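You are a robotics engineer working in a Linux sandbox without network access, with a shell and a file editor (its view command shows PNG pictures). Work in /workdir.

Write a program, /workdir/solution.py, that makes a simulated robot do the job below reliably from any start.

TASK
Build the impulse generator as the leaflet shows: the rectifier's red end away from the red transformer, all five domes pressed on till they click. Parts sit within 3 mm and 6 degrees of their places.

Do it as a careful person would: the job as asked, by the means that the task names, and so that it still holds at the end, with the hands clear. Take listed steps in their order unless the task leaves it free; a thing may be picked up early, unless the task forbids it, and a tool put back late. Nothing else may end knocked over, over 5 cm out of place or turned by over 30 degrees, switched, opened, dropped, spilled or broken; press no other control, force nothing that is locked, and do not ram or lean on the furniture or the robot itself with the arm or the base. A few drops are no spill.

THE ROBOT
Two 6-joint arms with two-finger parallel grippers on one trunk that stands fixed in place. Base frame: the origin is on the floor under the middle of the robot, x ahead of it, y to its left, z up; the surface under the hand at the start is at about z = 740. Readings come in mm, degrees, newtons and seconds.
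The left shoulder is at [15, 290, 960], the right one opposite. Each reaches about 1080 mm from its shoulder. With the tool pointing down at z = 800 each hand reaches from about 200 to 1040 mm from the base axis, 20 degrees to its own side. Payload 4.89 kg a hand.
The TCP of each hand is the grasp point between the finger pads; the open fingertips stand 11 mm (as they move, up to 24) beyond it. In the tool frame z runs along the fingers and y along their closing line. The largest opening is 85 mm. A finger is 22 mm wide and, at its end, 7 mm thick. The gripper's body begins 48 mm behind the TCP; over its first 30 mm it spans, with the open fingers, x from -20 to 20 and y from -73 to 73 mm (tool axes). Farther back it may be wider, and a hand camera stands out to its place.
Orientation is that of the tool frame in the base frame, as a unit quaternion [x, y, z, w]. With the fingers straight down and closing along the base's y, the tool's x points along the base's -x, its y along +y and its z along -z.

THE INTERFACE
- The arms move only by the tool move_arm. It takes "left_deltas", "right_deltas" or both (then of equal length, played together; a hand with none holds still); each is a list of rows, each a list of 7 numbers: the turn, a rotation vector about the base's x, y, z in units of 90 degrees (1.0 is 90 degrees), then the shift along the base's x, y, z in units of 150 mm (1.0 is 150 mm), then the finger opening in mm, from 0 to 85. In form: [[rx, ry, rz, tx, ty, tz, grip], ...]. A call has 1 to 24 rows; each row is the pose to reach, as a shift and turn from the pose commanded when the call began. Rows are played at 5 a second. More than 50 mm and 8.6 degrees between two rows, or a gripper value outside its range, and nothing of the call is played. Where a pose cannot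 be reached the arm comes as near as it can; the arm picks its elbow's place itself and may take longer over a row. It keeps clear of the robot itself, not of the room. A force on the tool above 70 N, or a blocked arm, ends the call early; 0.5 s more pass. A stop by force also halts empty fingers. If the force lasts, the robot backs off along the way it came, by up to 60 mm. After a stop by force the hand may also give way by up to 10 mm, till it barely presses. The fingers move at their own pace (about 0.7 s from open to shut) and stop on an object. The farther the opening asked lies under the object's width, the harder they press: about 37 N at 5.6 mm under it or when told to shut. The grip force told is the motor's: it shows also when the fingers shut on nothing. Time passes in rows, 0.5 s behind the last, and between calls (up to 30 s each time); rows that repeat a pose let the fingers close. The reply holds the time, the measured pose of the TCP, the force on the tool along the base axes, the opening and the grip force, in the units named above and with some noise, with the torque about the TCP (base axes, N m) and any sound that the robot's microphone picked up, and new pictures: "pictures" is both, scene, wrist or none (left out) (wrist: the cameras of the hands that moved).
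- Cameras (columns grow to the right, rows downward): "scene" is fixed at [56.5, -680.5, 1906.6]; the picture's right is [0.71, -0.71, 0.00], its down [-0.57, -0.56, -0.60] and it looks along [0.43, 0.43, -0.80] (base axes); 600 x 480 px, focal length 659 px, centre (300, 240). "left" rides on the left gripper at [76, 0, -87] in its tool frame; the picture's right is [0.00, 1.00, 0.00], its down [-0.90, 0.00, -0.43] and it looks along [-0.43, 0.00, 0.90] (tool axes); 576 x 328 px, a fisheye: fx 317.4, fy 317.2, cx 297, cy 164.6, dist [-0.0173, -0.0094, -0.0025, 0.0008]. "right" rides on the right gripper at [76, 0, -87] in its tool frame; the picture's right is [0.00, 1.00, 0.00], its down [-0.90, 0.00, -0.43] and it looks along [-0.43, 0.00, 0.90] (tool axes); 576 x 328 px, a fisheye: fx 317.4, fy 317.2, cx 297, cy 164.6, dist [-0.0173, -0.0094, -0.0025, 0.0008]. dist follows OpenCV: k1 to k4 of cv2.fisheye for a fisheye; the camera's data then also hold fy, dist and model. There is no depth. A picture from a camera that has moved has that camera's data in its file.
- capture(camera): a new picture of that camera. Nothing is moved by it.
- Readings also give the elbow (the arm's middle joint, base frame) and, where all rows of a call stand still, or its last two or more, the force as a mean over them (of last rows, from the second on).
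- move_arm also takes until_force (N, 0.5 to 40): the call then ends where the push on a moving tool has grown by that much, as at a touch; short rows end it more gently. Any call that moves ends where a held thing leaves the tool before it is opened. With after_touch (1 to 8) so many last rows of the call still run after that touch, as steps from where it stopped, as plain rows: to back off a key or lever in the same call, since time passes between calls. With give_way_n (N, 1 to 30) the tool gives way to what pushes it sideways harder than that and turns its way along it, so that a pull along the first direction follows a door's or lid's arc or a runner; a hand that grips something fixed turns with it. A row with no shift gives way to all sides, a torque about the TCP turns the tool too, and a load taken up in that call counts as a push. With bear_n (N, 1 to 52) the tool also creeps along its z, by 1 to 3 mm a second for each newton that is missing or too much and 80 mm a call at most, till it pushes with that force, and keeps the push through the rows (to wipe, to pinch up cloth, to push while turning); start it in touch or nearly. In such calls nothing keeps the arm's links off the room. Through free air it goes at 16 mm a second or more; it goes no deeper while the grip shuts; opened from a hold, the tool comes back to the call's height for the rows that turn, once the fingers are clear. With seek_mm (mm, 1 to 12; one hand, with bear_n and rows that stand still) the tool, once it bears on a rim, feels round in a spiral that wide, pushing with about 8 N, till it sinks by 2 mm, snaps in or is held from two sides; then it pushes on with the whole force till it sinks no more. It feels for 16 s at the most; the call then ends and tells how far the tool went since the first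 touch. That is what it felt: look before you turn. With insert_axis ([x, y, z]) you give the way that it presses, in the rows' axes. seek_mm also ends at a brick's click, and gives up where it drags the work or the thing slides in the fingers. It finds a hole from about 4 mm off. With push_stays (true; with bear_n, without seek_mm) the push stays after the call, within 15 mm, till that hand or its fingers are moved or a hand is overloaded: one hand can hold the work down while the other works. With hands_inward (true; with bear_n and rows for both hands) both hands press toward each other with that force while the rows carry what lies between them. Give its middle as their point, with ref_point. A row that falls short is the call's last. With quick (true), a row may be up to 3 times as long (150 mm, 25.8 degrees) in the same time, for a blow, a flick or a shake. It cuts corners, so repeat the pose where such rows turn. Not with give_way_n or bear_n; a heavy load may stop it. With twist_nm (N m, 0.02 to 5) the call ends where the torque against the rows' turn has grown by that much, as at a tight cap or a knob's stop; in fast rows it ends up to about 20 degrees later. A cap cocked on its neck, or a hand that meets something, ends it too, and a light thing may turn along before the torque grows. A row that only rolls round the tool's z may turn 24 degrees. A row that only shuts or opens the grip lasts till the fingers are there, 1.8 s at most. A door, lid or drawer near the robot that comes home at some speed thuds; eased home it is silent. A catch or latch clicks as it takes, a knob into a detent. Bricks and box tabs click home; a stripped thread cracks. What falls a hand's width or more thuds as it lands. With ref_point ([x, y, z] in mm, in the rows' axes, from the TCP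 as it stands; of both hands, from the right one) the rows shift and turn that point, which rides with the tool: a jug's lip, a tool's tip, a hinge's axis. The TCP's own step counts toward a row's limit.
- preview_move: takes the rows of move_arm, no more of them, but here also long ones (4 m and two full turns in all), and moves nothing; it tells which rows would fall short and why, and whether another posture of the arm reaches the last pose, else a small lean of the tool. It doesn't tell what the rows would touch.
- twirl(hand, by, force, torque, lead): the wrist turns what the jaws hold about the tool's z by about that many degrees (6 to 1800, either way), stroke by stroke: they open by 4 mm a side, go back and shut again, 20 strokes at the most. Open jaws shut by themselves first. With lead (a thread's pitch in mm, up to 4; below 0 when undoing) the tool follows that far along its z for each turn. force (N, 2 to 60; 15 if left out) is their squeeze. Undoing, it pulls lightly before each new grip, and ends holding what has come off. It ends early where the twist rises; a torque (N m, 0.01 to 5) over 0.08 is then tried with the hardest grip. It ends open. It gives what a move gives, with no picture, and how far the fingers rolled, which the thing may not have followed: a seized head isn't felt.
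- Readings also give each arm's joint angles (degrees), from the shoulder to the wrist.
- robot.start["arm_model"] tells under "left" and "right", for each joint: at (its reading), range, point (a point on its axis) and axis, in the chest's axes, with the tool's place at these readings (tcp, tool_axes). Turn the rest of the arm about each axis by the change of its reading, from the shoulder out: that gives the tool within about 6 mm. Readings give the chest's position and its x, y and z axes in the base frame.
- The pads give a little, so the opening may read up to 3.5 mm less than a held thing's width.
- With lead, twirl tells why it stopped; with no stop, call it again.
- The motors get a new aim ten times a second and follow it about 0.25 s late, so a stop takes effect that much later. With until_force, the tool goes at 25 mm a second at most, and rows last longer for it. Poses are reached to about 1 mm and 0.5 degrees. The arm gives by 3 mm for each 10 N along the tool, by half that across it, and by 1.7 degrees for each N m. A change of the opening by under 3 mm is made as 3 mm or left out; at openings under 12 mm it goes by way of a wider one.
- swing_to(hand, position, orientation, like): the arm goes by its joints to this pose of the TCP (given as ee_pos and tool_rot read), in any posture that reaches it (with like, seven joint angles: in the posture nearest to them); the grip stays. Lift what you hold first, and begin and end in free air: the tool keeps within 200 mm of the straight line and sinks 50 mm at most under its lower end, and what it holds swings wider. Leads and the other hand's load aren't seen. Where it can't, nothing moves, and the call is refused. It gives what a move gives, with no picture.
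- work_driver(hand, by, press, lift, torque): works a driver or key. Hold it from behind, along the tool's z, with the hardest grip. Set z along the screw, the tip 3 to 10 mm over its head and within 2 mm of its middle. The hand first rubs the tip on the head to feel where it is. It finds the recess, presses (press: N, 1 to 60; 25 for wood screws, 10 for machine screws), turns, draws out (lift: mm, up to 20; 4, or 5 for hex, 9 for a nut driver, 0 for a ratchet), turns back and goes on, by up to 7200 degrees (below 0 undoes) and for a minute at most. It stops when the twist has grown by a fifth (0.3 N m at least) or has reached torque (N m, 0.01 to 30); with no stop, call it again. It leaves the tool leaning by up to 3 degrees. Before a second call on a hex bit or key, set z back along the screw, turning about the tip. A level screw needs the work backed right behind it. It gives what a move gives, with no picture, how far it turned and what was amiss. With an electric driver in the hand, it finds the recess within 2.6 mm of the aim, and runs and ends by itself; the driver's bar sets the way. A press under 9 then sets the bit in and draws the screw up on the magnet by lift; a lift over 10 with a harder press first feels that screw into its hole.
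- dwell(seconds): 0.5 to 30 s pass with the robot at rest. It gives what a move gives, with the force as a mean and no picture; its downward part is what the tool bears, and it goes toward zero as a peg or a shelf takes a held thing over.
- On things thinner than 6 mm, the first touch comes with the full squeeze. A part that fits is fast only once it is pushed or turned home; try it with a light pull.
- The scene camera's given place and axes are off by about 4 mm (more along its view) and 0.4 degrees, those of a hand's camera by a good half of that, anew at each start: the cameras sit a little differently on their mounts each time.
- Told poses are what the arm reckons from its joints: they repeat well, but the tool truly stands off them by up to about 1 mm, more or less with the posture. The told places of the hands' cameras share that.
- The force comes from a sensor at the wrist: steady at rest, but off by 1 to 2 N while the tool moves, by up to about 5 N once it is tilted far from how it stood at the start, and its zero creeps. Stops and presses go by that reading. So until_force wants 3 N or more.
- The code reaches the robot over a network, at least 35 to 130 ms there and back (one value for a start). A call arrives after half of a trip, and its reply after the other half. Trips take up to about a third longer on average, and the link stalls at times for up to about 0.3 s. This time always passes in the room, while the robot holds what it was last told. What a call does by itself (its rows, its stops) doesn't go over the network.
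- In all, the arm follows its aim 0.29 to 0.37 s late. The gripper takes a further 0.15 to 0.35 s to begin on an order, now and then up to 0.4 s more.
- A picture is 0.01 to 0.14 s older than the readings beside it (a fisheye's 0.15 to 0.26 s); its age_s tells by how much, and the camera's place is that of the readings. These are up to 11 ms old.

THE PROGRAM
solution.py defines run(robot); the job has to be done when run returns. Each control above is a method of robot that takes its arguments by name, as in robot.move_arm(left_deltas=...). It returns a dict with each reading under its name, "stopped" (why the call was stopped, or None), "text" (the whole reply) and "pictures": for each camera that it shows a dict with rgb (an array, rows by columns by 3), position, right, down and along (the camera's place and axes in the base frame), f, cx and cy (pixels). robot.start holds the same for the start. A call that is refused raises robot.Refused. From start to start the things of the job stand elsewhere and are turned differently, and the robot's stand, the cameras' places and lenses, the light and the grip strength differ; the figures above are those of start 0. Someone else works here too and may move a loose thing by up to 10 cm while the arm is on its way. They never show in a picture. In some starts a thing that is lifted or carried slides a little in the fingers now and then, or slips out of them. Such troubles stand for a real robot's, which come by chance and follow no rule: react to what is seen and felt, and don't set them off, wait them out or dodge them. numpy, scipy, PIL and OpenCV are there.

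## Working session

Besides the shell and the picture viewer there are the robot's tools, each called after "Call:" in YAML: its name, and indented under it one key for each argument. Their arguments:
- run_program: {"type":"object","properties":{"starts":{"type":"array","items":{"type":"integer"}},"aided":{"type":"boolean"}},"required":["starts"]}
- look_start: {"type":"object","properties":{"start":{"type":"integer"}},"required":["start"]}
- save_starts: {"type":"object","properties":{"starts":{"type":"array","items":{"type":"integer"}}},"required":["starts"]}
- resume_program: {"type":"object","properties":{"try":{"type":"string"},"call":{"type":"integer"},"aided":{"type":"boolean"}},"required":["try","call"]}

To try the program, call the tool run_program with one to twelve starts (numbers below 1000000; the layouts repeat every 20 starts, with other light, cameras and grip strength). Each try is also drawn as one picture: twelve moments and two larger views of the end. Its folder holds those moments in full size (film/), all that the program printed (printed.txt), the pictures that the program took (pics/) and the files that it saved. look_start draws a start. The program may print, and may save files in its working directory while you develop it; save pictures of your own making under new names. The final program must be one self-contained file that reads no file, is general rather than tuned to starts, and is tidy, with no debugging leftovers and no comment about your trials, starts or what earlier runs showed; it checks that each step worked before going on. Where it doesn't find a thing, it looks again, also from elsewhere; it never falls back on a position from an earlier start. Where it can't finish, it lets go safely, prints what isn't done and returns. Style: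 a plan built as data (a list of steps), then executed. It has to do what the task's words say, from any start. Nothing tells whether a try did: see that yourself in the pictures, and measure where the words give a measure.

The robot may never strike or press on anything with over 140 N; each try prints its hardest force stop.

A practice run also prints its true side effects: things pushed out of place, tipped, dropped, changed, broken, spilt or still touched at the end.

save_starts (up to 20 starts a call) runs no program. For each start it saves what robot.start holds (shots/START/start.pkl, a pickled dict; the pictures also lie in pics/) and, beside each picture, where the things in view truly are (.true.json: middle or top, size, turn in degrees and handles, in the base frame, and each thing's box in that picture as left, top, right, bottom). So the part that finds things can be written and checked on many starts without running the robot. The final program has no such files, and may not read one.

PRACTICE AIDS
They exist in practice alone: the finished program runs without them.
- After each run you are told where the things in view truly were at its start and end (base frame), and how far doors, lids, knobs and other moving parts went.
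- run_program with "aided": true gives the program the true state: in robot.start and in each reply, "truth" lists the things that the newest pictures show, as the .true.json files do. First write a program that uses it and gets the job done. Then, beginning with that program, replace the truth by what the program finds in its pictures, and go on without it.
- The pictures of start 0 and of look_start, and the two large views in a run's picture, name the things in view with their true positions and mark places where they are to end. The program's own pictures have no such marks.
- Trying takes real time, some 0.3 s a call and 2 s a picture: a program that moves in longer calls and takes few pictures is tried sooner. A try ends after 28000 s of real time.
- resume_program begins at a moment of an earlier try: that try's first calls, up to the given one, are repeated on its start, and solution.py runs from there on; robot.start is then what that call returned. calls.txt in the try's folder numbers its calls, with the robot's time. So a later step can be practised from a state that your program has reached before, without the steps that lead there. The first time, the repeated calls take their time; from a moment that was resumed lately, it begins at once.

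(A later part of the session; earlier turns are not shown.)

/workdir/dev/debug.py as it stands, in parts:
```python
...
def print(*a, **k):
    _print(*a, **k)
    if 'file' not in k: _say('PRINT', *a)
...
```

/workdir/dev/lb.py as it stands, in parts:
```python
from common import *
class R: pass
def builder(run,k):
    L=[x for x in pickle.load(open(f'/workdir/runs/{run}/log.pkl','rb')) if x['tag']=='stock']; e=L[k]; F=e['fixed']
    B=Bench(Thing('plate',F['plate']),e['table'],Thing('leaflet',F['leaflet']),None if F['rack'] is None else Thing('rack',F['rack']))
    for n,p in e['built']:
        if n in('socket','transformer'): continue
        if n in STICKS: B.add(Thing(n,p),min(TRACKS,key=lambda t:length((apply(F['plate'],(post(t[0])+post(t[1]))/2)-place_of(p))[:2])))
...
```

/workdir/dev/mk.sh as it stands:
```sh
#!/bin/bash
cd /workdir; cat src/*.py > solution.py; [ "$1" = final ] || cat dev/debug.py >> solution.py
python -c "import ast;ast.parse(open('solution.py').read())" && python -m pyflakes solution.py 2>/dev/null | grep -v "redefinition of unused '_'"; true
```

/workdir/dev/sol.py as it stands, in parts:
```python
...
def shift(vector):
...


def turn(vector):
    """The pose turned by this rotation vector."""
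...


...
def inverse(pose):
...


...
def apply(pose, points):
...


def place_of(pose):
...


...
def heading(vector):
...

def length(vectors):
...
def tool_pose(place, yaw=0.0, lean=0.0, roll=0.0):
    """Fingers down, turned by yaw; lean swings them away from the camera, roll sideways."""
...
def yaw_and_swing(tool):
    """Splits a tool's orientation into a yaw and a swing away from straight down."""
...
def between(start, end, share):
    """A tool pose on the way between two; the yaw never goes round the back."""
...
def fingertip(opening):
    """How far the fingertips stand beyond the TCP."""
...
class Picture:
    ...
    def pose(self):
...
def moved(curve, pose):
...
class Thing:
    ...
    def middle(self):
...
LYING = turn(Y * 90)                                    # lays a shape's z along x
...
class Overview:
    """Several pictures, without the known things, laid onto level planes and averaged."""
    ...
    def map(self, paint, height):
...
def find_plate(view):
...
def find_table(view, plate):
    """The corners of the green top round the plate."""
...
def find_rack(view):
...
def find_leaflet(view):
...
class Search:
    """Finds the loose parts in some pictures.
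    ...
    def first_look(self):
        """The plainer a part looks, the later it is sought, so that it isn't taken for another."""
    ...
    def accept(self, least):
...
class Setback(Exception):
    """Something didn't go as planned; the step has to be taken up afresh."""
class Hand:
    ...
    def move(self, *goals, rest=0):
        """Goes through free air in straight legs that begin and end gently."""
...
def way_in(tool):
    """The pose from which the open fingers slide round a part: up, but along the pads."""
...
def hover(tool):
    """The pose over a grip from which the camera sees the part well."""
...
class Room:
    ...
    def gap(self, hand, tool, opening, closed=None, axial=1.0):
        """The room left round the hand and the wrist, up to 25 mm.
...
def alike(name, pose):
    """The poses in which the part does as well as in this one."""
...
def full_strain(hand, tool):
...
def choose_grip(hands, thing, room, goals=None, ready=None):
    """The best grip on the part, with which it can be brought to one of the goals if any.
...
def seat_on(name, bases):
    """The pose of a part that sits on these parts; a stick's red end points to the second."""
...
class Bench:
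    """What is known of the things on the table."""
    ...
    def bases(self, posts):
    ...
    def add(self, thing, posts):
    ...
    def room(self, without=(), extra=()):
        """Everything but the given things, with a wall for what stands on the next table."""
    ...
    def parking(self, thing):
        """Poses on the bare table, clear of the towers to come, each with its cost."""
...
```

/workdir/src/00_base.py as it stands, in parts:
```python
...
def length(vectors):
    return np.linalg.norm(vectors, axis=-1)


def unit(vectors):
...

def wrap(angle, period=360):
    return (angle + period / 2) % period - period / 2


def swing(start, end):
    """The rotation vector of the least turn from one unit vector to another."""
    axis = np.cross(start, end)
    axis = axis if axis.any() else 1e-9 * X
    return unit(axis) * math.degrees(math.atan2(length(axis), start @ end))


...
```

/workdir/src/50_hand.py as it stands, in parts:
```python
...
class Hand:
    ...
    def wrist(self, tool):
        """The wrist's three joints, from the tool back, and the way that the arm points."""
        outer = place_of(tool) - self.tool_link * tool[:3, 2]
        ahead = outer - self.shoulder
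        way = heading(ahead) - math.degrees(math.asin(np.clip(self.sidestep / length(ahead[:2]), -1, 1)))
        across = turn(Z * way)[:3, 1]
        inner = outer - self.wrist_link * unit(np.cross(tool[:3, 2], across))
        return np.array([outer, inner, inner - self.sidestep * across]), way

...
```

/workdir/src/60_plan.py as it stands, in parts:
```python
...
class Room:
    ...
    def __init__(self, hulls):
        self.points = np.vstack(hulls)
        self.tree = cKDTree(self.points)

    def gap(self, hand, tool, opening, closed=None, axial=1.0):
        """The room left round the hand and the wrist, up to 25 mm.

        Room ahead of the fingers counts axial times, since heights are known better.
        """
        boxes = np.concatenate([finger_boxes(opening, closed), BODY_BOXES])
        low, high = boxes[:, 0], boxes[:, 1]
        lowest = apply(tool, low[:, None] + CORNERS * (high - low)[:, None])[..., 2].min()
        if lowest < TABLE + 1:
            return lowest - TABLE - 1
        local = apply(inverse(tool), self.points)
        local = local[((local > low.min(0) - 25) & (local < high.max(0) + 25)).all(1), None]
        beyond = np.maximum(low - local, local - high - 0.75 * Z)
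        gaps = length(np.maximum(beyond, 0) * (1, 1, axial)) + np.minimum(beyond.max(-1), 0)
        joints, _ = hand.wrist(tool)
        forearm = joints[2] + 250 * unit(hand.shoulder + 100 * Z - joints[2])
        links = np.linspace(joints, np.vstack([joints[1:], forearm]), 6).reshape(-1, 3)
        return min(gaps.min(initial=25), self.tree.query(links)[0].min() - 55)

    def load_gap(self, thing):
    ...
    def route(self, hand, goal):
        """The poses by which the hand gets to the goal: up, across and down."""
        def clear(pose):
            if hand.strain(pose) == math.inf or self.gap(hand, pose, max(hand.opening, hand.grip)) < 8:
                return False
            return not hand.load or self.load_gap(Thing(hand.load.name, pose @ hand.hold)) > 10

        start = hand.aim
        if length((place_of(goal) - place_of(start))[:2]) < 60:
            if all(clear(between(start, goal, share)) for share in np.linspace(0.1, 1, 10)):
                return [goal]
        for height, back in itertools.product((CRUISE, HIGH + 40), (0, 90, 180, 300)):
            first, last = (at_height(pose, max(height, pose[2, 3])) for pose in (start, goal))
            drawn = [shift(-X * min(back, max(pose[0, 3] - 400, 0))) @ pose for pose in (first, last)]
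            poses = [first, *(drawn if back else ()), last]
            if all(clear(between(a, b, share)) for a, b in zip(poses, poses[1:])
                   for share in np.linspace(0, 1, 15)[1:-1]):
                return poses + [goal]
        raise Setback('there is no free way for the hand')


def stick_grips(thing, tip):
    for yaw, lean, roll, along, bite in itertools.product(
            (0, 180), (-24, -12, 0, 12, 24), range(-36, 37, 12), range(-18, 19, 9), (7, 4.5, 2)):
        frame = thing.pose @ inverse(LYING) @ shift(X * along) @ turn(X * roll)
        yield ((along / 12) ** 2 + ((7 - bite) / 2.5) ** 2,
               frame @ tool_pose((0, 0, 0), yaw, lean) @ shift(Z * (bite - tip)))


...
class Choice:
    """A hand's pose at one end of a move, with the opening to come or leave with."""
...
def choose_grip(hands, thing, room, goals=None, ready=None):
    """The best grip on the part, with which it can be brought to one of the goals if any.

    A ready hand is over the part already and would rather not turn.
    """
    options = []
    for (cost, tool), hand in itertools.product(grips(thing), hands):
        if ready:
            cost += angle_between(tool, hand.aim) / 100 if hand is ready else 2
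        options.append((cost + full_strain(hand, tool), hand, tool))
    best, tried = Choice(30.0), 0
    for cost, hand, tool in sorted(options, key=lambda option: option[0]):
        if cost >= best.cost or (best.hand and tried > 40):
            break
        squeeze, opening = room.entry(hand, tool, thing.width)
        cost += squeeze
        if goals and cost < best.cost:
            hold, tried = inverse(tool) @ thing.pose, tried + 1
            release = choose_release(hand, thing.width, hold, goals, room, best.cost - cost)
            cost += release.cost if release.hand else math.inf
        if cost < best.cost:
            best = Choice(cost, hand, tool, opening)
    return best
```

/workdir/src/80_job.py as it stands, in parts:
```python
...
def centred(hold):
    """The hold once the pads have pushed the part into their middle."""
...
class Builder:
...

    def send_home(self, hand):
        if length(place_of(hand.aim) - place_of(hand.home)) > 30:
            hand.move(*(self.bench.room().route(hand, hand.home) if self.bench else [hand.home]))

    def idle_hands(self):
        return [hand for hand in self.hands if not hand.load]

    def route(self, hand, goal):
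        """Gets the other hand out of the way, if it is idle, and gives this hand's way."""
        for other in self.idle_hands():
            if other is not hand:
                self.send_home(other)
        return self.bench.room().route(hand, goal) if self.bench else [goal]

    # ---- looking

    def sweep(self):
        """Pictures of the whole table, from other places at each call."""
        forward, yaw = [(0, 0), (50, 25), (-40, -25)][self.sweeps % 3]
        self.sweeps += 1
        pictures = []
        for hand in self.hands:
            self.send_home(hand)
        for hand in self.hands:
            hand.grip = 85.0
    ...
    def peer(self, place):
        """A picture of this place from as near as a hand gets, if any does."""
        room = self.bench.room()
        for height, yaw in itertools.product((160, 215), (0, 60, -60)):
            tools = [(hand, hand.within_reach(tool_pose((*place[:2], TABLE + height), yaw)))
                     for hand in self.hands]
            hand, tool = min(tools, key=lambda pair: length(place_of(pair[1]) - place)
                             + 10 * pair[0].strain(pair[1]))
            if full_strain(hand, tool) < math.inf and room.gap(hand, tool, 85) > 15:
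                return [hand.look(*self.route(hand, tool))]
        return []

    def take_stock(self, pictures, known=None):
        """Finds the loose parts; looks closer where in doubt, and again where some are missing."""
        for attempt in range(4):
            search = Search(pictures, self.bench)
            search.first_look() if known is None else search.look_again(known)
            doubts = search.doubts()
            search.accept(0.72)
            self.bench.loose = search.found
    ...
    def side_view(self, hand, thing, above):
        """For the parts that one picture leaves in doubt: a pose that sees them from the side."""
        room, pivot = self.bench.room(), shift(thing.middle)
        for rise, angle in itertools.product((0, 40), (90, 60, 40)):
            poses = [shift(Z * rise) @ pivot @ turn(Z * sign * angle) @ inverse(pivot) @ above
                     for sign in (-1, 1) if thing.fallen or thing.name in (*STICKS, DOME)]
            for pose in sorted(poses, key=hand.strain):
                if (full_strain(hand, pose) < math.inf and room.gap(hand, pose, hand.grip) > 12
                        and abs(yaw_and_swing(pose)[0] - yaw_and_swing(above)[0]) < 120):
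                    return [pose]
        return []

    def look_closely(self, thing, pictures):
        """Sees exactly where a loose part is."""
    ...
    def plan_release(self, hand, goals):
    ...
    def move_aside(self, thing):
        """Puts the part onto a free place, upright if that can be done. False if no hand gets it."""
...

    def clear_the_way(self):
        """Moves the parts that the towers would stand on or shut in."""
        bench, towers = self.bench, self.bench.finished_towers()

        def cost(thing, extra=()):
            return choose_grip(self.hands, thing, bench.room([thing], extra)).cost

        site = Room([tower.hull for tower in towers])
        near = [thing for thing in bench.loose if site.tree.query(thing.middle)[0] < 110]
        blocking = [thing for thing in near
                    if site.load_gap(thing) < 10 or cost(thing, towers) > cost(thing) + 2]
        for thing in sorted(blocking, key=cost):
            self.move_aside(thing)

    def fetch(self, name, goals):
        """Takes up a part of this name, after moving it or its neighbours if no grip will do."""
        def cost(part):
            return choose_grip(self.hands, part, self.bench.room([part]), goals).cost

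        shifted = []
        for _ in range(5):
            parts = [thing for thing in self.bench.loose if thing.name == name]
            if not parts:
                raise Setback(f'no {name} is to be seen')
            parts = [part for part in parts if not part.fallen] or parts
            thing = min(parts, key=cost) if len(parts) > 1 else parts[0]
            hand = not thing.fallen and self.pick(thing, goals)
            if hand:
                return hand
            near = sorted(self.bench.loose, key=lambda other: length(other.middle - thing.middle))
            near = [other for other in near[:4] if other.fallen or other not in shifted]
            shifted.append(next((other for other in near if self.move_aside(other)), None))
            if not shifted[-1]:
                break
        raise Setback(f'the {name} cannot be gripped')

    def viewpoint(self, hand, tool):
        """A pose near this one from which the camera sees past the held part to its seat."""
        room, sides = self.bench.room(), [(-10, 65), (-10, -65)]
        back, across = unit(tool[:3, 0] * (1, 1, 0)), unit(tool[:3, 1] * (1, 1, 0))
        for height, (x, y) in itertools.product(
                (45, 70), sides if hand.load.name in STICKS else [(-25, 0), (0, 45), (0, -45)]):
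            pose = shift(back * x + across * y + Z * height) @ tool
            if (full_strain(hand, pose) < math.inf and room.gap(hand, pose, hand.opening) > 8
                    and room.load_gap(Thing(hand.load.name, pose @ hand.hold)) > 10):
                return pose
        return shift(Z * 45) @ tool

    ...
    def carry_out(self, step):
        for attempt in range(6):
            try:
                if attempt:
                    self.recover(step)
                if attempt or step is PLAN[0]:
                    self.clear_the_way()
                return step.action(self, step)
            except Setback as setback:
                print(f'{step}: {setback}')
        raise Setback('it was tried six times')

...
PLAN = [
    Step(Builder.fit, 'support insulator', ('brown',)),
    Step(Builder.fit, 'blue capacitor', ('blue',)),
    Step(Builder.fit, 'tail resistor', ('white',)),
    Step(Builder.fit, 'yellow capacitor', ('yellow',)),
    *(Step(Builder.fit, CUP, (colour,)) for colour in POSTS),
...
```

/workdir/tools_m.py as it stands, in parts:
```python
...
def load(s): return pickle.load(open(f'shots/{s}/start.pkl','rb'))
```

```bash
cd /workdir && ls runs/00[678]_start*/data.pkl | wc -l; cat dev/t_plan.py | head -40; cat dev/t_find.py | head -40; cat > dev/t_stuck2.py <<'E'
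from lb import *
import sol
def wide(thing, tip):
    for yaw, lean, roll, along, bite in itertools.product(
            (0, 180), range(-36, 37, 12), range(-36, 37, 12), range(-27, 28, 9), (7, 4.5, 2)):
        frame = thing.pose @ inverse(LYING) @ shift(X * along) @ turn(X * roll)
        yield ((along / 12) ** 2 + ((7 - bite) / 2.5) ** 2,
               frame @ tool_pose((0, 0, 0), yaw, lean) @ shift(Z * (bite - tip)))
old=sol.stick_grips
for run,name,ks in (('015_start2019','rectifier stick',(0,-1)),('015_start2013','spark gap tube',(3,-1))):
  for k in ks:
   for flat in (0,1):
    for g in (old,wide):
      sol.stick_grips=g
      b,e,n=builder(run,k); B=b.bench; t=[t for t in B.loose if t.name==name][0]
      if flat: t.pose=shift((*t.middle[:2],763))@turn(Z*heading(t.pose[:3,2]))@LYING
      t0=time.time(); c=choose_grip(b.hands,t,B.room([t]),B.parking(t))
      h=c.hand and inverse(t.pose@inverse(LYING))@c.tool
      print(run,k,'flat',flat,g.__name__,'%.1fs'%(time.time()-t0),round(c.cost,1),c.hand and (c.hand.side,c.opening,apply(h,Z*fingertip(18)).round(),np.round(yaw_and_swing(h)[0]),yaw_and_swing(h)[1].round()))
E
cd dev; python t_stuck2.py
```

```text
20
from common import *
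class R: pass
for s in map(int,sys.argv[1].split(',')):
    r=R(); r.start=pickle.load(open(f'shots/{s}/start.pkl','rb')); b=Builder(r); B=b.bench=pickle.load(open(f'dev/found{s}.pkl','rb')); B.clicked=set()
    d=load(s)
    for t in B.loose:
        for e in d['log']:
            if e['tag']=='close' and e['thing']['name']==t.name and length(t.middle-e['thing']['centre'])<15:
                try: b.look_closely(t,[x['pic'] for x in d['log'] if x['tag']=='close' and x['thing']==e['thing']])
                except Setback as x: print('  close',x)
                if length(t.middle-e['thing']['centre'])>2.2: print('  off',t.name,(t.middle-e['thing']['centre']).round(1))
                break
    for h in b.hands: h.aim=h.home
    out=[]; t0=time.process_time()
    def pick(thing,goals):
        c=choose_grip(b.hands,thing,B.room([thing]),goals)
        if not c.hand: out.append(f'[no {thing.name[:4]}]'); return None
        h=c.hand; h.grip=c.opening
        try: B.room().route(h,hover(c.tool))
        except Setback: out.append('[noroute]')
        B.loose.remove(thing); h.load,h.hold=thing,centred(inverse(c.tool)@thing.pose); h.aim=c.tool
        out.append(f'{thing.name[:4]}:{h.side[0]}{c.cost:.1f}'); return h
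    def rel(h,goals):
        c=b.plan_release(h,goals)
        try: B.room().route(h,hover(c.tool))
        except Setback: out.append('[noroute2]')
        t=h.load; t.pose=c.tool@h.hold; h.load=None; h.aim=h.home; return t
    def set_down(h): t=rel(h,B.parking(h.load)); B.loose.append(t); out.append(f'park{t.middle[:2].round()}')
    b.pick=pick; b.set_down=set_down
    try:
        b.clear_the_way(); out.append('|')
        for st in PLAN:
            if st.action is Builder.fit:
                g=[(0.,p) for p in alike(st.part,seat_on(st.part,B.bases(st.posts)))]
                h=b.fetch(st.part,g); B.add(rel(h,g),st.posts)
    except Setback as x: out.append(f'FAIL {x}')
    print(s,f'{time.process_time()-t0:.0f}s',*out,flush=True)
from common import *
for s in map(int,sys.argv[1].split(',')):
    d=load(s); t0=time.process_time(); v=Overview(d['survey']+[e['pic'] for e in d['log'] if e['tag']=='calib']); P=find_plate(v); P.pose=d['plate']
    B=Bench(P,find_table(v,P),find_leaflet(v),find_rack(v)); t1=time.process_time()
    F,D=find_parts(v,B.wanted,B); t2=time.process_time(); B.loose=F
    print(s,(B.table-place_of(P.pose)[:2]).round().tolist(),'leaf',place_of(B.leaflet.pose).round(),len(F),'doubts',len(D),f'{t1-t0:.0f}s {t2-t1:.0f}s',flush=True)
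    for t in d['truth']:
        c=[f for f in F if f.name==t['name']]; e=min([length(f.middle-t['centre']) for f in c]+[999])
        if e>2.5: print('   MISS',t['name'],t['centre'],round(e,1),[x.round() for x in D])
    pickle.dump(B,open(f'dev/found{s}.pkl','wb'))
015_start2019 0 flat 0 stick_grips 3.9s 30.0 None
015_start2019 0 flat 0 wide 6.7s 9.8 ('right', 32.0, array([-27.,  -0.,  -2.]), np.float64(0.0), array([ -0., -12.,   0.]))
015_start2019 0 flat 1 stick_grips 4.3s 30.0 None
015_start2019 0 flat 1 wide 7.2s 10.7 ('right', 27.0, array([-27.,   0.,  -2.]), np.float64(-0.0), array([  0., -12.,   0.]))
015_start2019 -1 flat 0 stick_grips 6.7s 30.0 None
015_start2019 -1 flat 0 wide 12.4s 30.0 None
015_start2019 -1 flat 1 stick_grips 7.7s 30.0 None
015_start2019 -1 flat 1 wide 14.2s 30.0 None
015_start2013 3 flat 0 stick_grips 8.7s 30.0 None
015_start2013 3 flat 0 wide 16.5s 30.0 None
015_start2013 3 flat 1 stick_grips 7.9s 30.0 None
015_start2013 3 flat 1 wide 15.0s 30.0 None
015_start2013 -1 flat 0 stick_grips 7.7s 30.0 None
015_start2013 -1 flat 0 wide 16.3s 30.0 None
015_start2013 -1 flat 1 stick_grips 8.2s 30.0 None
015_start2013 -1 flat 1 wide 15.8s 30.0 None
```

```bash
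cd /workdir && cat > dev/t_stuck3.py <<'E'
from lb import *
import sol
for run,name,k in (('015_start2019','rectifier stick',-1),('015_start2013','spark gap tube',3)):
    b,e,n=builder(run,k); B=b.bench; t=[t for t in B.loose if t.name==name][0]
    t.pose=shift((*t.middle[:2],763))@turn(Z*heading(t.pose[:3,2]))@LYING
    room=B.room([t]); print(run,[ (x.name[:5],apply(inverse(B.plate.pose),x.middle).round().tolist()) for x in B.loose if length(x.middle-t.middle)<170], 'leaf', apply(inverse(B.plate.pose),place_of(B.leaflet.pose)).round())
    tip=fingertip(18); rows=[]
    for yaw,lean,roll,along,bite in itertools.product((0,180),range(-36,37,12),range(-24,25,12),(-36,-31,-27,27,31,36),(7,4.5,2)):
        tool=t.pose@inverse(LYING)@shift(X*along)@turn(X*roll)@tool_pose((0,0,0),yaw,lean)@shift(Z*(bite-tip))
        for h in b.hands:
            s=full_strain(h,tool)
            if s<math.inf:
                g=[room.gap(h,p,23,18,axial=8) for p in (tool,way_in(tool),between(way_in(tool),hover(tool),.4),hover(tool))]
                rows.append((min(g),h.side,yaw,lean,roll,along,bite,np.round(g,1),round(s,1)))
    rows.sort(key=lambda r:-r[0])
    for al in (27,31,36):
        for r in [r for r in rows if abs(r[5])==al][:3]: print('  ',r[1:])
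E
cd dev; python t_stuck3.py
```

```text
015_start2019 [('recti', [51.0, 41.0, 9.0])] leaf [205. -52. -14.]
   ('left', 0, 24, -24, -27, 2, array([-2.5,  7.7, 15. , 23.4]), np.float64(2.9))
   ('right', 0, 24, -24, -27, 2, array([-2.5,  7.7, 15. , 23.4]), np.float64(2.9))
   ('left', 0, 24, -24, -27, 4.5, array([-3. ,  7.7, 14.1, 23.4]), np.float64(2.9))
   ('left', 0, 24, -24, -31, 2, array([-2.2,  5. , 17.7, 25. ]), np.float64(2.9))
   ('right', 0, 24, -24, -31, 2, array([-2.2,  5. , 17.7, 25. ]), np.float64(2.9))
   ('left', 0, 24, -24, -31, 4.5, array([-2.9,  5. , 17. , 25. ]), np.float64(2.9))
   ('left', 0, 12, -12, -36, 2, array([-3.5, -0.3, -0. ,  9.5]), np.float64(0.8))
   ('right', 0, 12, -12, -36, 2, array([-3.5, -0.3, -0. ,  9.5]), np.float64(0.8))
   ('left', 0, 24, -24, -36, 7, array([-4.8,  0.9, 14.5, 25. ]), np.float64(2.9))
015_start2013 [('coron', [-176.0, -135.0, -2.0]), ('spark', [-58.0, -73.0, 9.0])] leaf [197.  20. -14.]
   ('left', 180, 36, 0, 27, 2, array([ 0.1,  6.8,  6.1, -0.6]), np.float64(3.7))
   ('right', 180, 36, 0, 27, 2, array([ 0.1,  6.8,  6.1, -0.6]), np.float64(3.3))
   ('left', 180, 24, 12, 27, 2, array([-0.7,  5.6,  3.7,  3.5]), np.float64(2.2))
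   ('left', 180, 24, 12, 31, 2, array([ 2.4,  9.1, 11. , 12.5]), np.float64(2.2))
   ('right', 180, 24, 12, 31, 2, array([ 2.4,  9.1, 11. , 12.5]), np.float64(1.8))
   ('left', 180, 36, 0, 31, 2, array([ 1.4, 10. ,  9.7,  2.8]), np.float64(3.7))
   ('left', 180, 36, 12, 36, 2, array([ 8.8, 19.2, 16.1, 25. ]), np.float64(4.0))
   ('right', 180, 36, 12, 36, 2, array([ 8.8, 19.2, 16.1, 25. ]), np.float64(3.6))
   ('left', 180, 36, 0, 36, 2, array([ 6.9, 14.9, 15. , 18.7]), np.float64(3.7))
```

```bash
cd /workdir && grep -n -B8 -A6 "no free way" runs/015_start2018/log.txt | cut -c1-330
```

```text
54-[227 553s]   lower blue capacitor -> True at [595.  -96.1 835. ] yaw -20 off 12 part [594.8 -95.5 807. ]
55-[230 558s]   sits True off seat [-0.1 -0.   0. ] like 0.49 err [-0.3 -0.5  0. ] yaw -0.0 tilt 0.0/0
56-[230 558s] STEP fit the tail resistor at white cpu 301
57-[232 563s]   close tail resistor [588.9 340.4 787. ] moved 0.6 like 0.86 err [0.9 0.4 0. ] yaw -1.2 tilt 0.0/0
58-[236 571s]   picked tail resistor by left [588.6 339.9 815.7] yaw 10 off 0 open 33.2 hold [-0.5 -0.  75.7]
59-[237 573s]    ! stopped in row 6 (left hand): the held thing left the tool; the commanded pose is now the measured one
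60-[237 573s] PRINT fit the tail resistor at white: the left arm was stopped: stopped in row 6 (left hand): the held thing left the tool; the commanded pose is now the measured one
61-[266 617s]   sits False off seat [0. 0. 0.] like 0.00 err [ -62.1 -525.1   48. ] yaw -21.0 tilt 0.0/93
62:[269 650s] PRINT fit the tail resistor at white: there is no free way for the hand
63-[300 697s]   sits False off seat [0. 0. 0.] like 0.00 err [ -62.1 -525.1   48. ] yaw -21.0 tilt 0.0/93
64-[300 697s] stock 16/16 cpu 4 plate [544.9   9.9 754. ] [('yello', 675, 338, 787), ('conne', 462, 184, 757), ('orang', 735, -306, 749), ('green', 568, -351, 750), ('spark', 381, 233, 749), ('conne', 373, 78, 757), ('conne', 380, -40, 757), ('conne', 476, 387, 757), ('recti', 415, -316, 749), ('conne', 392, 153, 757), ('tail ',
65-[305 713s]   close tail resistor [551.7 429.4 760. ] moved 1.3 like 0.79 err [-0.3 -0.6  1. ] yaw 19.8 tilt 92.8/93
66-[309 724s]   picked tail resistor by left [564.6 394.3 772.5] yaw 112 off 5 open 39.6 hold [ 9.1 -0.  10.7]
67-[309 724s] NOTE hand_over tail resistor from left pitch 85
68-[312 732s]   hold tail resistor shift [ 0.1  0.3 -0.1] turn [-2.1  0.   0. ] like 0.63 open 39.6 err [-0.2 -0.6  1.8] yaw 1.8 tilt 90.3/90 | before err [-0.3 -0.9  1.7] yaw 2.0 tilt 90.3/90
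--
75-[362 837s]   sits False off seat [0. 0. 0.] like 0.02 err [ -26.1 -359.1   20. ] yaw -16.0 tilt 0.0/0
76-[367 871s] stock 16/16 cpu 50 plate [544.9   9.9 754. ] [('yello', 674, 338, 787), ('green', 568, -351, 750), ('conne', 392, 153, 757), ('conne', 462, 184, 757), ('recti', 416, -316, 749), ('orang', 735, -306, 750), ('conne', 373, 78, 757), ('conne', 476, 387, 757), ('spark', 381, 233, 748), ('conne', 380, -40, 757), ('coron'
77-[369 903s]   close tail resistor [516.6 264.  787. ] moved 0.3 like 0.83 err [0.6 0.  0. ] yaw -1.7 tilt 0.0/0
78-[373 912s]   picked tail resistor by left [516.7 263.7 815.2] yaw -10 off 0 open 33.2 hold [ 0.   0.  75.2]
79-[376 917s]    ! None heard: thud
80-[377 919s] NOTE dropped tail resistor 0.3
81-[377 919s] PRINT fit the tail resistor at white: injected drop
82-[406 963s]   sits False off seat [0. 0. 0.] like 0.13 err [-142.1 -447.1   49. ] yaw -18.0 tilt 0.0/92
83:[409 1000s] PRINT fit the tail resistor at white: there is no free way for the hand
84-[440 1047s]   sits False off seat [0. 0. 0.] like 0.00 err [-142.1 -447.1   49. ] yaw -18.0 tilt 0.0/92
85-[440 1047s] stock 16/16 cpu 4 plate [544.9   9.9 754. ] [('yello', 676, 340, 787), ('conne', 461, 184, 757), ('green', 568, -351, 750), ('orang', 735, -306, 749), ('conne', 392, 153, 757), ('conne', 380, -40, 757), ('spark', 381, 233, 749), ('conne', 373, 78, 757), ('tail ', 632, 353, 758), ('recti', 415, -316, 749), ('conne'
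86-[445 1064s]   close tail resistor [631.8 352.3 759.6] moved 1.6 like 0.79 err [-0.2  0.3  1.6] yaw -1.0 tilt 92.7/92
87-[449 1075s]   picked tail resistor by left [617.5 386.9 771.5] yaw -69 off 6 open 39.6 hold [ 9.1 -0.  10.1]
88-[449 1075s] NOTE hand_over tail resistor from left pitch 85
89-[452 1082s]   hold tail resistor shift [-0.2 -0.1 -0.1] turn [ 0.6  0.  -0. ] like 0.55 open 39.6 err [-0.7  0.   1.2] yaw 0.3 tilt 90.1/90 | before err [-0.7  0.2  1.1] yaw 0.3 tilt 90.1/90
```

```bash
cd /workdir && cp -r src dev/src_015 && python - <<'E'
import re
def sub(f,a,b):
    s=open(f).read(); assert s.count(a)==1,(f,a,s.count(a)); open(f,'w').write(s.replace(a,b))
P='src/60_plan.py'; J='src/80_job.py'
sub(P,'''        """The poses by which the hand gets to the goal: up, across and down."""''','''        """The poses by which the hand gets to the goal, up, across and down, if it can."""''')
sub(P,'''        raise Setback('there is no free way for the hand')
''','''        return []
''')
sub(P,'''            (0, 180), (-24, -12, 0, 12, 24), range(-36, 37, 12), range(-18, 19, 9), (7, 4.5, 2)):
''','''            (0, 180), range(-36, 37, 12), range(-36, 37, 12),
            (-32, -26, -18, -9, 0, 9, 18, 26, 32), (7, 4.5, 2)):
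''')
sub(P,'''        if cost < best.cost:
            best = Choice(cost, hand, tool, opening)
''','''        if cost < best.cost and room.route(hand, hover(tool)):
            best = Choice(cost, hand, tool, opening)
''')
sub(J,'''    def send_home(self, hand):
        if length(place_of(hand.aim) - place_of(hand.home)) > 30:
            hand.move(*(self.bench.room().route(hand, hand.home) if self.bench else [hand.home]))

    def idle_hands(self):
        return [hand for hand in self.hands if not hand.load]

    def route(self, hand, goal):
        """Gets the other hand out of the way, if it is idle, and gives this hand's way."""
        for other in self.idle_hands():
            if other is not hand:
                self.send_home(other)
        return self.bench.room().route(hand, goal) if self.bench else [goal]
''','''    def idle_hands(self):
        return [hand for hand in self.hands if not hand.load]

    def free_way(self, hand, goal):
        poses = self.bench.room().route(hand, goal) if self.bench else [goal]
        if not poses:
            raise Setback(f'there is no free way for the {hand.side} hand')
        return poses

    def send_home(self, hand):
        if length(place_of(hand.aim) - place_of(hand.home)) > 30:
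            hand.move(*self.free_way(hand, hand.home))

    def route(self, hand, goal):
        """Gets the other hand out of the way, if it is idle, and gives this hand's way."""
        for other in self.idle_hands():
            if other is not hand:
                self.send_home(other)
        return self.free_way(hand, goal)
''')
sub(J,'''            if full_strain(hand, tool) < math.inf and room.gap(hand, tool, 85) > 15:
''','''            if room.admits(hand, tool, 85, 15):
''')
sub(J,'''                if (full_strain(hand, pose) < math.inf and room.gap(hand, pose, hand.grip) > 12
                        and abs(yaw_and_swing(pose)[0] - yaw_and_swing(above)[0]) < 120):
''','''                if (abs(yaw_and_swing(pose)[0] - yaw_and_swing(above)[0]) < 120
                        and room.admits(hand, pose, hand.grip, 12)):
''')
sub(J,'''            if (full_strain(hand, pose) < math.inf and room.gap(hand, pose, hand.opening) > 8
                    and room.load_gap(Thing(hand.load.name, pose @ hand.hold)) > 10):
''','''            if (room.load_gap(Thing(hand.load.name, pose @ hand.hold)) > 10
                    and room.admits(hand, pose, hand.opening, 8)):
''')
sub(P,'''        return []


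def stick_grips''','''        return []

    def admits(self, hand, tool, opening, margin):
        """Whether the hand can get to this pose and has the margin of room there."""
        return (full_strain(hand, tool) < math.inf and self.gap(hand, tool, opening) > margin
                and bool(self.route(hand, tool)))


def stick_grips''')
sub(J,'''        blocking = [thing for thing in near
                    if site.load_gap(thing) < 10 or cost(thing, towers) > cost(thing) + 2]
        for thing in sorted(blocking, key=cost):
            self.move_aside(thing)
''','''        blocking = [thing for thing in near if site.load_gap(thing) < 10
                    or cost(thing, towers) > min(cost(thing) + 2, 8)]
        for thing in sorted(blocking, key=cost):
            self.make_room(thing, [])
''')
sub(J,'''    def clear_the_way(self):''','''    def make_room(self, thing, shifted):
        """Moves the part aside or else a neighbour, but none twice. False if none can be moved."""
        near = [other for other in self.bench.loose if length(other.middle - thing.middle) < 125
                and (other.fallen or other not in shifted)]
        for other in sorted(near, key=lambda other: length(other.middle - thing.middle)):
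            if self.move_aside(other):
                shifted.append(other)
                return True
        return False

    def clear_the_way(self):''')
sub(J,'''        for thing in sorted(blocking, key=cost):
            self.make_room(thing, [])
''','''        shifted = []
        for thing in sorted(blocking, key=cost):
            while thing not in shifted and self.make_room(thing, shifted):
                pass
''')
sub(J,'''            near = sorted(self.bench.loose, key=lambda other: length(other.middle - thing.middle))
            near = [other for other in near[:4] if other.fallen or other not in shifted]
            shifted.append(next((other for other in near if self.move_aside(other)), None))
            if not shifted[-1]:
                break
''','''            if not self.make_room(thing, shifted):
                break
''')
sub(J,'''        hand, tool = min(
            ((hand, tool) for hand in self.hands for tool in tools if room.gap(hand, tool, 0) > 8),
            key=lambda pair: full_strain(*pair) + length(yaw_and_swing(pair[1])[1]) / 6
            + 0.5 * (length(place_of(pair[0].aim) - top) > 200))
''','''        options = [(full_strain(hand, tool) + length(yaw_and_swing(tool)[1]) / 6
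                    + 0.5 * (length(place_of(hand.aim) - top) > 200), hand, tool)
                   for hand in self.hands for tool in tools]
        for _, hand, tool in sorted(options, key=lambda option: option[0]):
            if room.admits(hand, tool, 0, 8):
                break
        else:
            raise Setback('no hand gets at the dome')
''')
E
grep -n "shifted" src/80_job.py
```

```text
270:    def make_room(self, thing, shifted):
273:                and (other.fallen or other not in shifted)]
276:                shifted.append(other)
291:        shifted = []
293:            while thing not in shifted and self.make_room(thing, shifted):
301:        shifted = []
311:            if not self.make_room(thing, shifted):
```

```bash
cd /workdir && python - <<'E'
def sub(f,a,b):
    s=open(f).read(); assert s.count(a)==1,(f,a,s.count(a)); open(f,'w').write(s.replace(a,b))
sub('src/80_job.py','''            while thing not in shifted and self.make_room(thing, shifted):
                pass
''','''            for _ in range(4):
                if thing in shifted or not self.make_room(thing, shifted):
                    break
''')
sub('src/80_job.py','''        for attempt in range(6):''','''        for attempt in range(8):''')
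sub('src/80_job.py','''it was tried six times''','''it was tried eight times''')
E
cat > dev/t_plan2.py <<'E'
from common import *
class R: pass
for s in map(int,sys.argv[1].split(',')):
    r=R(); r.start=pickle.load(open(f'/workdir/shots/{s}/start.pkl','rb')); b=Builder(r); d=load(s); f=f'/workdir/dev/bench{s}.pkl'
    if not os.path.exists(f):
        pics=d['survey']+[e['pic'] for e in d['log'] if e['tag']=='calib']; v=Overview(pics); P=find_plate(v); P.pose=d['plate']
        B=Bench(P,find_table(v,P),find_leaflet(v),find_rack(v)); S=Search(pics,B); S.first_look(); S.accept(.72); B.loose=S.found
        pickle.dump(B,open(f,'wb'))
    B=b.bench=pickle.load(open(f,'rb'))
    for h in b.hands: h.aim=h.home
    out=[f'n{len(B.loose)}']; t0=time.process_time()
    def close(t):
        for e in d['log']:
            if e['tag']=='close' and e['thing']['name']==t.name and length(t.middle-e['thing']['centre'])<15:
                try: b.look_closely(t,[x['pic'] for x in d['log'] if x['tag']=='close' and x['thing']==e['thing']])
                except Setback as x: out.append('[close]')
                break
    def pick(thing,goals):
        c=choose_grip(b.hands,thing,B.room([thing]),goals)
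        if c.hand:
            close(thing); c=choose_grip(b.hands,thing,B.room([thing]),goals)
        if not c.hand: out.append(f'[no {thing.name[:4]}]'); return None
        h=c.hand; h.grip=c.opening; h.reply={**h.reply,f'{h.side}_grip_width':thing.width}
        B.loose.remove(thing); h.load,h.hold=thing,centred(inverse(c.tool)@thing.pose); h.aim=c.tool
        if c.cost>4: out.append(f'{thing.name[:4]}:{h.side[0]}{c.cost:.1f}')
        return h
    def rel(h,goals):
        c=b.plan_release(h,goals)
        if not B.room().route(h,hover(c.tool)): out.append('[noroute2]')
        t=h.load; t.pose=c.tool@h.hold; h.load=None; h.aim=h.home; return t
    def set_down(h): t=rel(h,B.parking(h.load)); B.loose.append(t); out.append(f'park-{t.name[:4]}')
    b.pick=pick; b.set_down=set_down
    try:
        b.clear_the_way(); out.append('|')
        for st in PLAN:
            if st.action is Builder.fit:
                g=[(0.,p) for p in alike(st.part,seat_on(st.part,B.bases(st.posts)))]
                h=b.fetch(st.part,g); B.add(rel(h,g),st.posts)
    except Setback as x: out.append(f'FAIL {x}')
    print(s,f'{time.process_time()-t0:.0f}s',*out,flush=True)
E
cd dev; python -c "import common"; (python t_plan2.py 19,0,2,4,6,8,10,12,14,16 > /tmp/p1.txt 2>&1 &) ; python t_plan2.py 1,3,5,7,9,11,13,15,17,18 > /tmp/p2.txt 2>&1; sleep 20; cat /tmp/p1.txt /tmp/p2.txt
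```

```text
Still running in the background as job /tmp/bash_jobs.1000/c2082908b2fb (pid 3605).
```

```bash
cat /tmp/p1.txt /tmp/p2.txt; top -bn1 | head -12
```

```text
19 188s n18 park-gree spar:r4.8 park-spar rect:r10.6 park-rect |
0 93s n18 park-spar |
2 83s n18 park-rect park-spar |
4 179s n18 park-oran rect:r6.2 park-rect |
6 121s n18 park-spar park-oran |
8 105s n18 park-gree |
10 238s n18 park-rect park-spar |
1 159s n18 park-oran |
3 163s n18 park-rect park-gree |
5 123s n18 park-gree park-rect |
7 95s n18 park-spar rect:l5.3 park-rect | oran:r4.7
9 177s n18 oran:r5.4 park-oran |
11 124s n18 park-gree |
13 99s n18 park-spar |
top - 21:48:44 up 11:13,  0 users,  load average: 2.00, 2.00, 1.67
Tasks: 84 total, 3 running, 81 sleep, 0 d-sleep, 0 stopped, 0 zombie
%Cpu(s): 97.6 us,  2.4 sy,  0.0 ni,  0.0 id,  0.0 wa,  0.0 hi,  0.0 si,  0.0 st 
MiB Mem :   3984.7 total,   2861.0 free,   1135.3 used,    208.3 buff/cache     
MiB Swap:      0.0 total,      0.0 free,      0.0 used.   2849.5 avail Mem 

  PID USER      PR  NI    VIRT    RES    SHR S  %CPU  %MEM     TIME+ COMMAND
 3612 agent     20   0  774408 443960  51940 R  99.2  10.9  23:08.70 python3.13
 3613 agent     20   0  815216 484036  51944 R  94.2  11.9  23:08.95 python3.13
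    1 root      10 -10   62776  12960  10140 S   0.0   0.3   1:07.91 process_a+
    2 root      20   0       0      0      0 S   0.0   0.0   0:00.00 kthreadd
    3 root      20   0       0      0      0 S   0.0   0.0   0:00.00 pool_work+
```

```bash
cd /workdir/dev; sleep 330; cat /tmp/p1.txt /tmp/p2.txt | tail -n +8 | grep -E "^(12|14|16|15|17|18) "; python -m cProfile -s cumtime t_plan2.py 9 | head -36 | cut -c1-150
```

```text
12 219s n18 park-oran park-gree spar:r5.1 park-spar |
15 207s n18 gree:r4.8 park-gree |
17 112s n18 park-spar |
9 216s n18 oran:r5.4 park-oran |
         79370867 function calls (79253080 primitive calls) in 221.803 seconds

   Ordered by: cumulative time

   ncalls  tottime  percall  cumtime  percall filename:lineno(function)
    382/1    0.009    0.000  221.807  221.807 {built-in method builtins.exec}
        1    0.001    0.001  221.807  221.807 t_plan2.py:1(<module>)
       77    0.176    0.002  213.581    2.774 sol.py:1346(choose_grip)
    12245    2.459    0.000  173.573    0.014 sol.py:1230(entry)
    39368   78.213    0.002  169.842    0.004 sol.py:1208(gap)
        1    0.000    0.000  114.898  114.898 sol.py:1767(clear_the_way)
       18    0.000    0.000  103.749    5.764 sol.py:1784(fetch)
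       11    0.003    0.000   98.241    8.931 sol.py:1771(cost)
       19    0.007    0.000   72.791    3.831 t_plan2.py:18(pick)
  2421153   71.388    0.000   71.388    0.000 {method 'reduce' of 'numpy.ufunc' objects}
      985    0.094    0.000   59.588    0.060 sol.py:1332(choose_release)
100711/63306    0.044    0.000   47.267    0.001 {built-in method builtins.min}
       28    0.002    0.000   47.238    1.687 sol.py:1786(cost)
   117294    0.083    0.000   37.154    0.000 {method 'max' of 'numpy.ndarray' objects}
   117294    0.042    0.000   37.071    0.000 _methods.py:41(_amax)
   132318    0.133    0.000   33.730    0.000 sol.py:1327(full_strain)
   210620    0.713    0.000   33.565    0.000 sol.py:1111(strain)
  1696184    1.239    0.000   28.143    0.000 sol.py:73(length)
  1696184    7.895    0.000   26.733    0.000 _linalg.py:2623(norm)
   249910    2.574    0.000   20.499    0.000 sol.py:1102(wrist)
   498951    5.674    0.000   18.863    0.000 numeric.py:1556(cross)
   247428    0.958    0.000   17.468    0.000 sol.py:97(yaw_and_swing)
        1    0.000    0.000   16.631   16.631 sol.py:1757(make_room)
        1    0.000    0.000   16.630   16.630 sol.py:1748(move_aside)
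    80095    0.034    0.000   15.153    0.000 _methods.py:66(_all)
    40169    0.035    0.000   15.110    0.000 {method 'all' of 'numpy.ndarray' objects}
   247554    1.003    0.000   13.858    0.000 sol.py:85(swing)
  1500753    3.196    0.000   12.030    0.000 numeric.py:1482(moveaxis)
   123100   11.154    0.000   11.169    0.000 sol.py:57(apply)
1501838/1437613    0.573    0.000    7.580    0.000 {built-in method builtins.sorted}
```

```bash
cd /workdir && cat /tmp/p1.txt /tmp/p2.txt | grep -E "^(14|16|18) "; python - <<'E'
def sub(f,a,b):
    s=open(f).read(); assert s.count(a)==1,(f,a,s.count(a)); open(f,'w').write(s.replace(a,b))
P='src/60_plan.py'
sub(P,'''        self.tree = cKDTree(self.points)
''','''        self.tree, self.columns = cKDTree(self.points), np.ascontiguousarray(self.points.T)
''')
sub(P,'''        local = apply(inverse(tool), self.points)
        local = local[((local > low.min(0) - 25) & (local < high.max(0) + 25)).all(1), None]
        beyond = np.maximum(low - local, local - high - 0.75 * Z)
        gaps = length(np.maximum(beyond, 0) * (1, 1, axial)) + np.minimum(beyond.max(-1), 0)
        joints, _ = hand.wrist(tool)
        forearm = joints[2] + 250 * unit(hand.shoulder + 100 * Z - joints[2])
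        links = np.linspace(joints, np.vstack([joints[1:], forearm]), 6).reshape(-1, 3)
        return min(gaps.min(initial=25), self.tree.query(links)[0].min() - 55)
''','''        local = np.float32(tool[:3, :3].T @ (self.columns - tool[:3, 3:]))
        low, high = np.float32([low, high + 0.75 * Z])[..., None]
        local = local.compress(((local > low.min(0) - 25) & (local < high.max(0) + 25)).all(0), 1)
        beyond = np.maximum(low - local, local - high)
        x, y, z = np.maximum(beyond, 0).swapaxes(0, 1)
        gaps = np.sqrt(x * x + y * y + (axial * z) ** 2) + np.minimum(beyond.max(1), 0)
        joints, _ = hand.wrist(tool)
        forearm = joints[2] + 250 * unit(hand.shoulder + 100 * Z - joints[2])
        links = np.linspace(joints, np.vstack([joints[1:], forearm]), 6).reshape(-1, 3)
        return min(gaps.min(initial=25), self.tree.query(links, distance_upper_bound=80)[0].min() - 55)
''')
sub('src/00_base.py','''    return np.linalg.norm(vectors, axis=-1)
''','''    return np.sqrt(np.square(vectors).sum(-1))
''')
sub('src/00_base.py','''def wrap(angle, period=360):''','''def cross(a, b):
    """Of two single vectors; numpy's own is slow for these."""
    return np.array([a[1] * b[2] - a[2] * b[1], a[2] * b[0] - a[0] * b[2], a[0] * b[1] - a[1] * b[0]])


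def wrap(angle, period=360):''')
sub('src/00_base.py','''    axis = np.cross(start, end)
''','''    axis = cross(start, end)
''')
sub('src/50_hand.py','unit(np.cross(tool[:3, 2], across))','unit(cross(tool[:3, 2], across))')
E
cd dev; python -m cProfile -s tottime t_plan2.py 9 | head -24 | cut -c1-150
```

```text
14 248s n18 spar:l5.2 park-spar gree:l5.4 park-gree |
16 136s n18 park-spar |
18 151s n18 park-rect park-gree |
9 45s n18 oran:r5.4 park-oran |
         30529587 function calls (30476024 primitive calls) in 45.362 seconds

   Ordered by: internal time

   ncalls  tottime  percall  cumtime  percall filename:lineno(function)
    39368   12.643    0.000   18.351    0.000 sol.py:1213(gap)
  2381863    4.147    0.000    4.147    0.000 {method 'reduce' of 'numpy.ufunc' objects}
   794385    3.789    0.000    3.789    0.000 {Rodrigues}
  1656894    2.364    0.000    5.094    0.000 sol.py:73(length)
   249910    2.033    0.000    8.245    0.000 sol.py:1107(wrist)
  1174758    1.489    0.000    2.048    0.000 _twodim_base_impl.py:176(eye)
   794385    1.373    0.000    6.678    0.000 sol.py:28(turn)
   606785    1.149    0.000    2.877    0.000 sol.py:77(unit)
   247428    0.854    0.000    6.607    0.000 sol.py:102(yaw_and_swing)
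   247554    0.708    0.000    3.428    0.000 sol.py:90(swing)
   497464    0.633    0.000    0.853    0.000 sol.py:81(cross)
   210620    0.607    0.000   14.312    0.000 sol.py:1116(strain)
    12245    0.559    0.000   21.145    0.002 sol.py:1237(entry)
      118    0.538    0.005    0.742    0.006 sol.py:1209(__init__)
   821091    0.537    0.000    0.537    0.000 {built-in method numpy.array}
    39290    0.528    0.000    0.528    0.000 {method 'compress' of 'numpy.ndarray' objects}
  1673254    0.507    0.000    2.976    0.000 {method 'sum' of 'numpy.ndarray' objects}
    83810    0.486    0.000    0.496    0.000 sol.py:57(apply)
```

```bash
cd /workdir && bash dev/mk.sh
```

```text
(no output)
```

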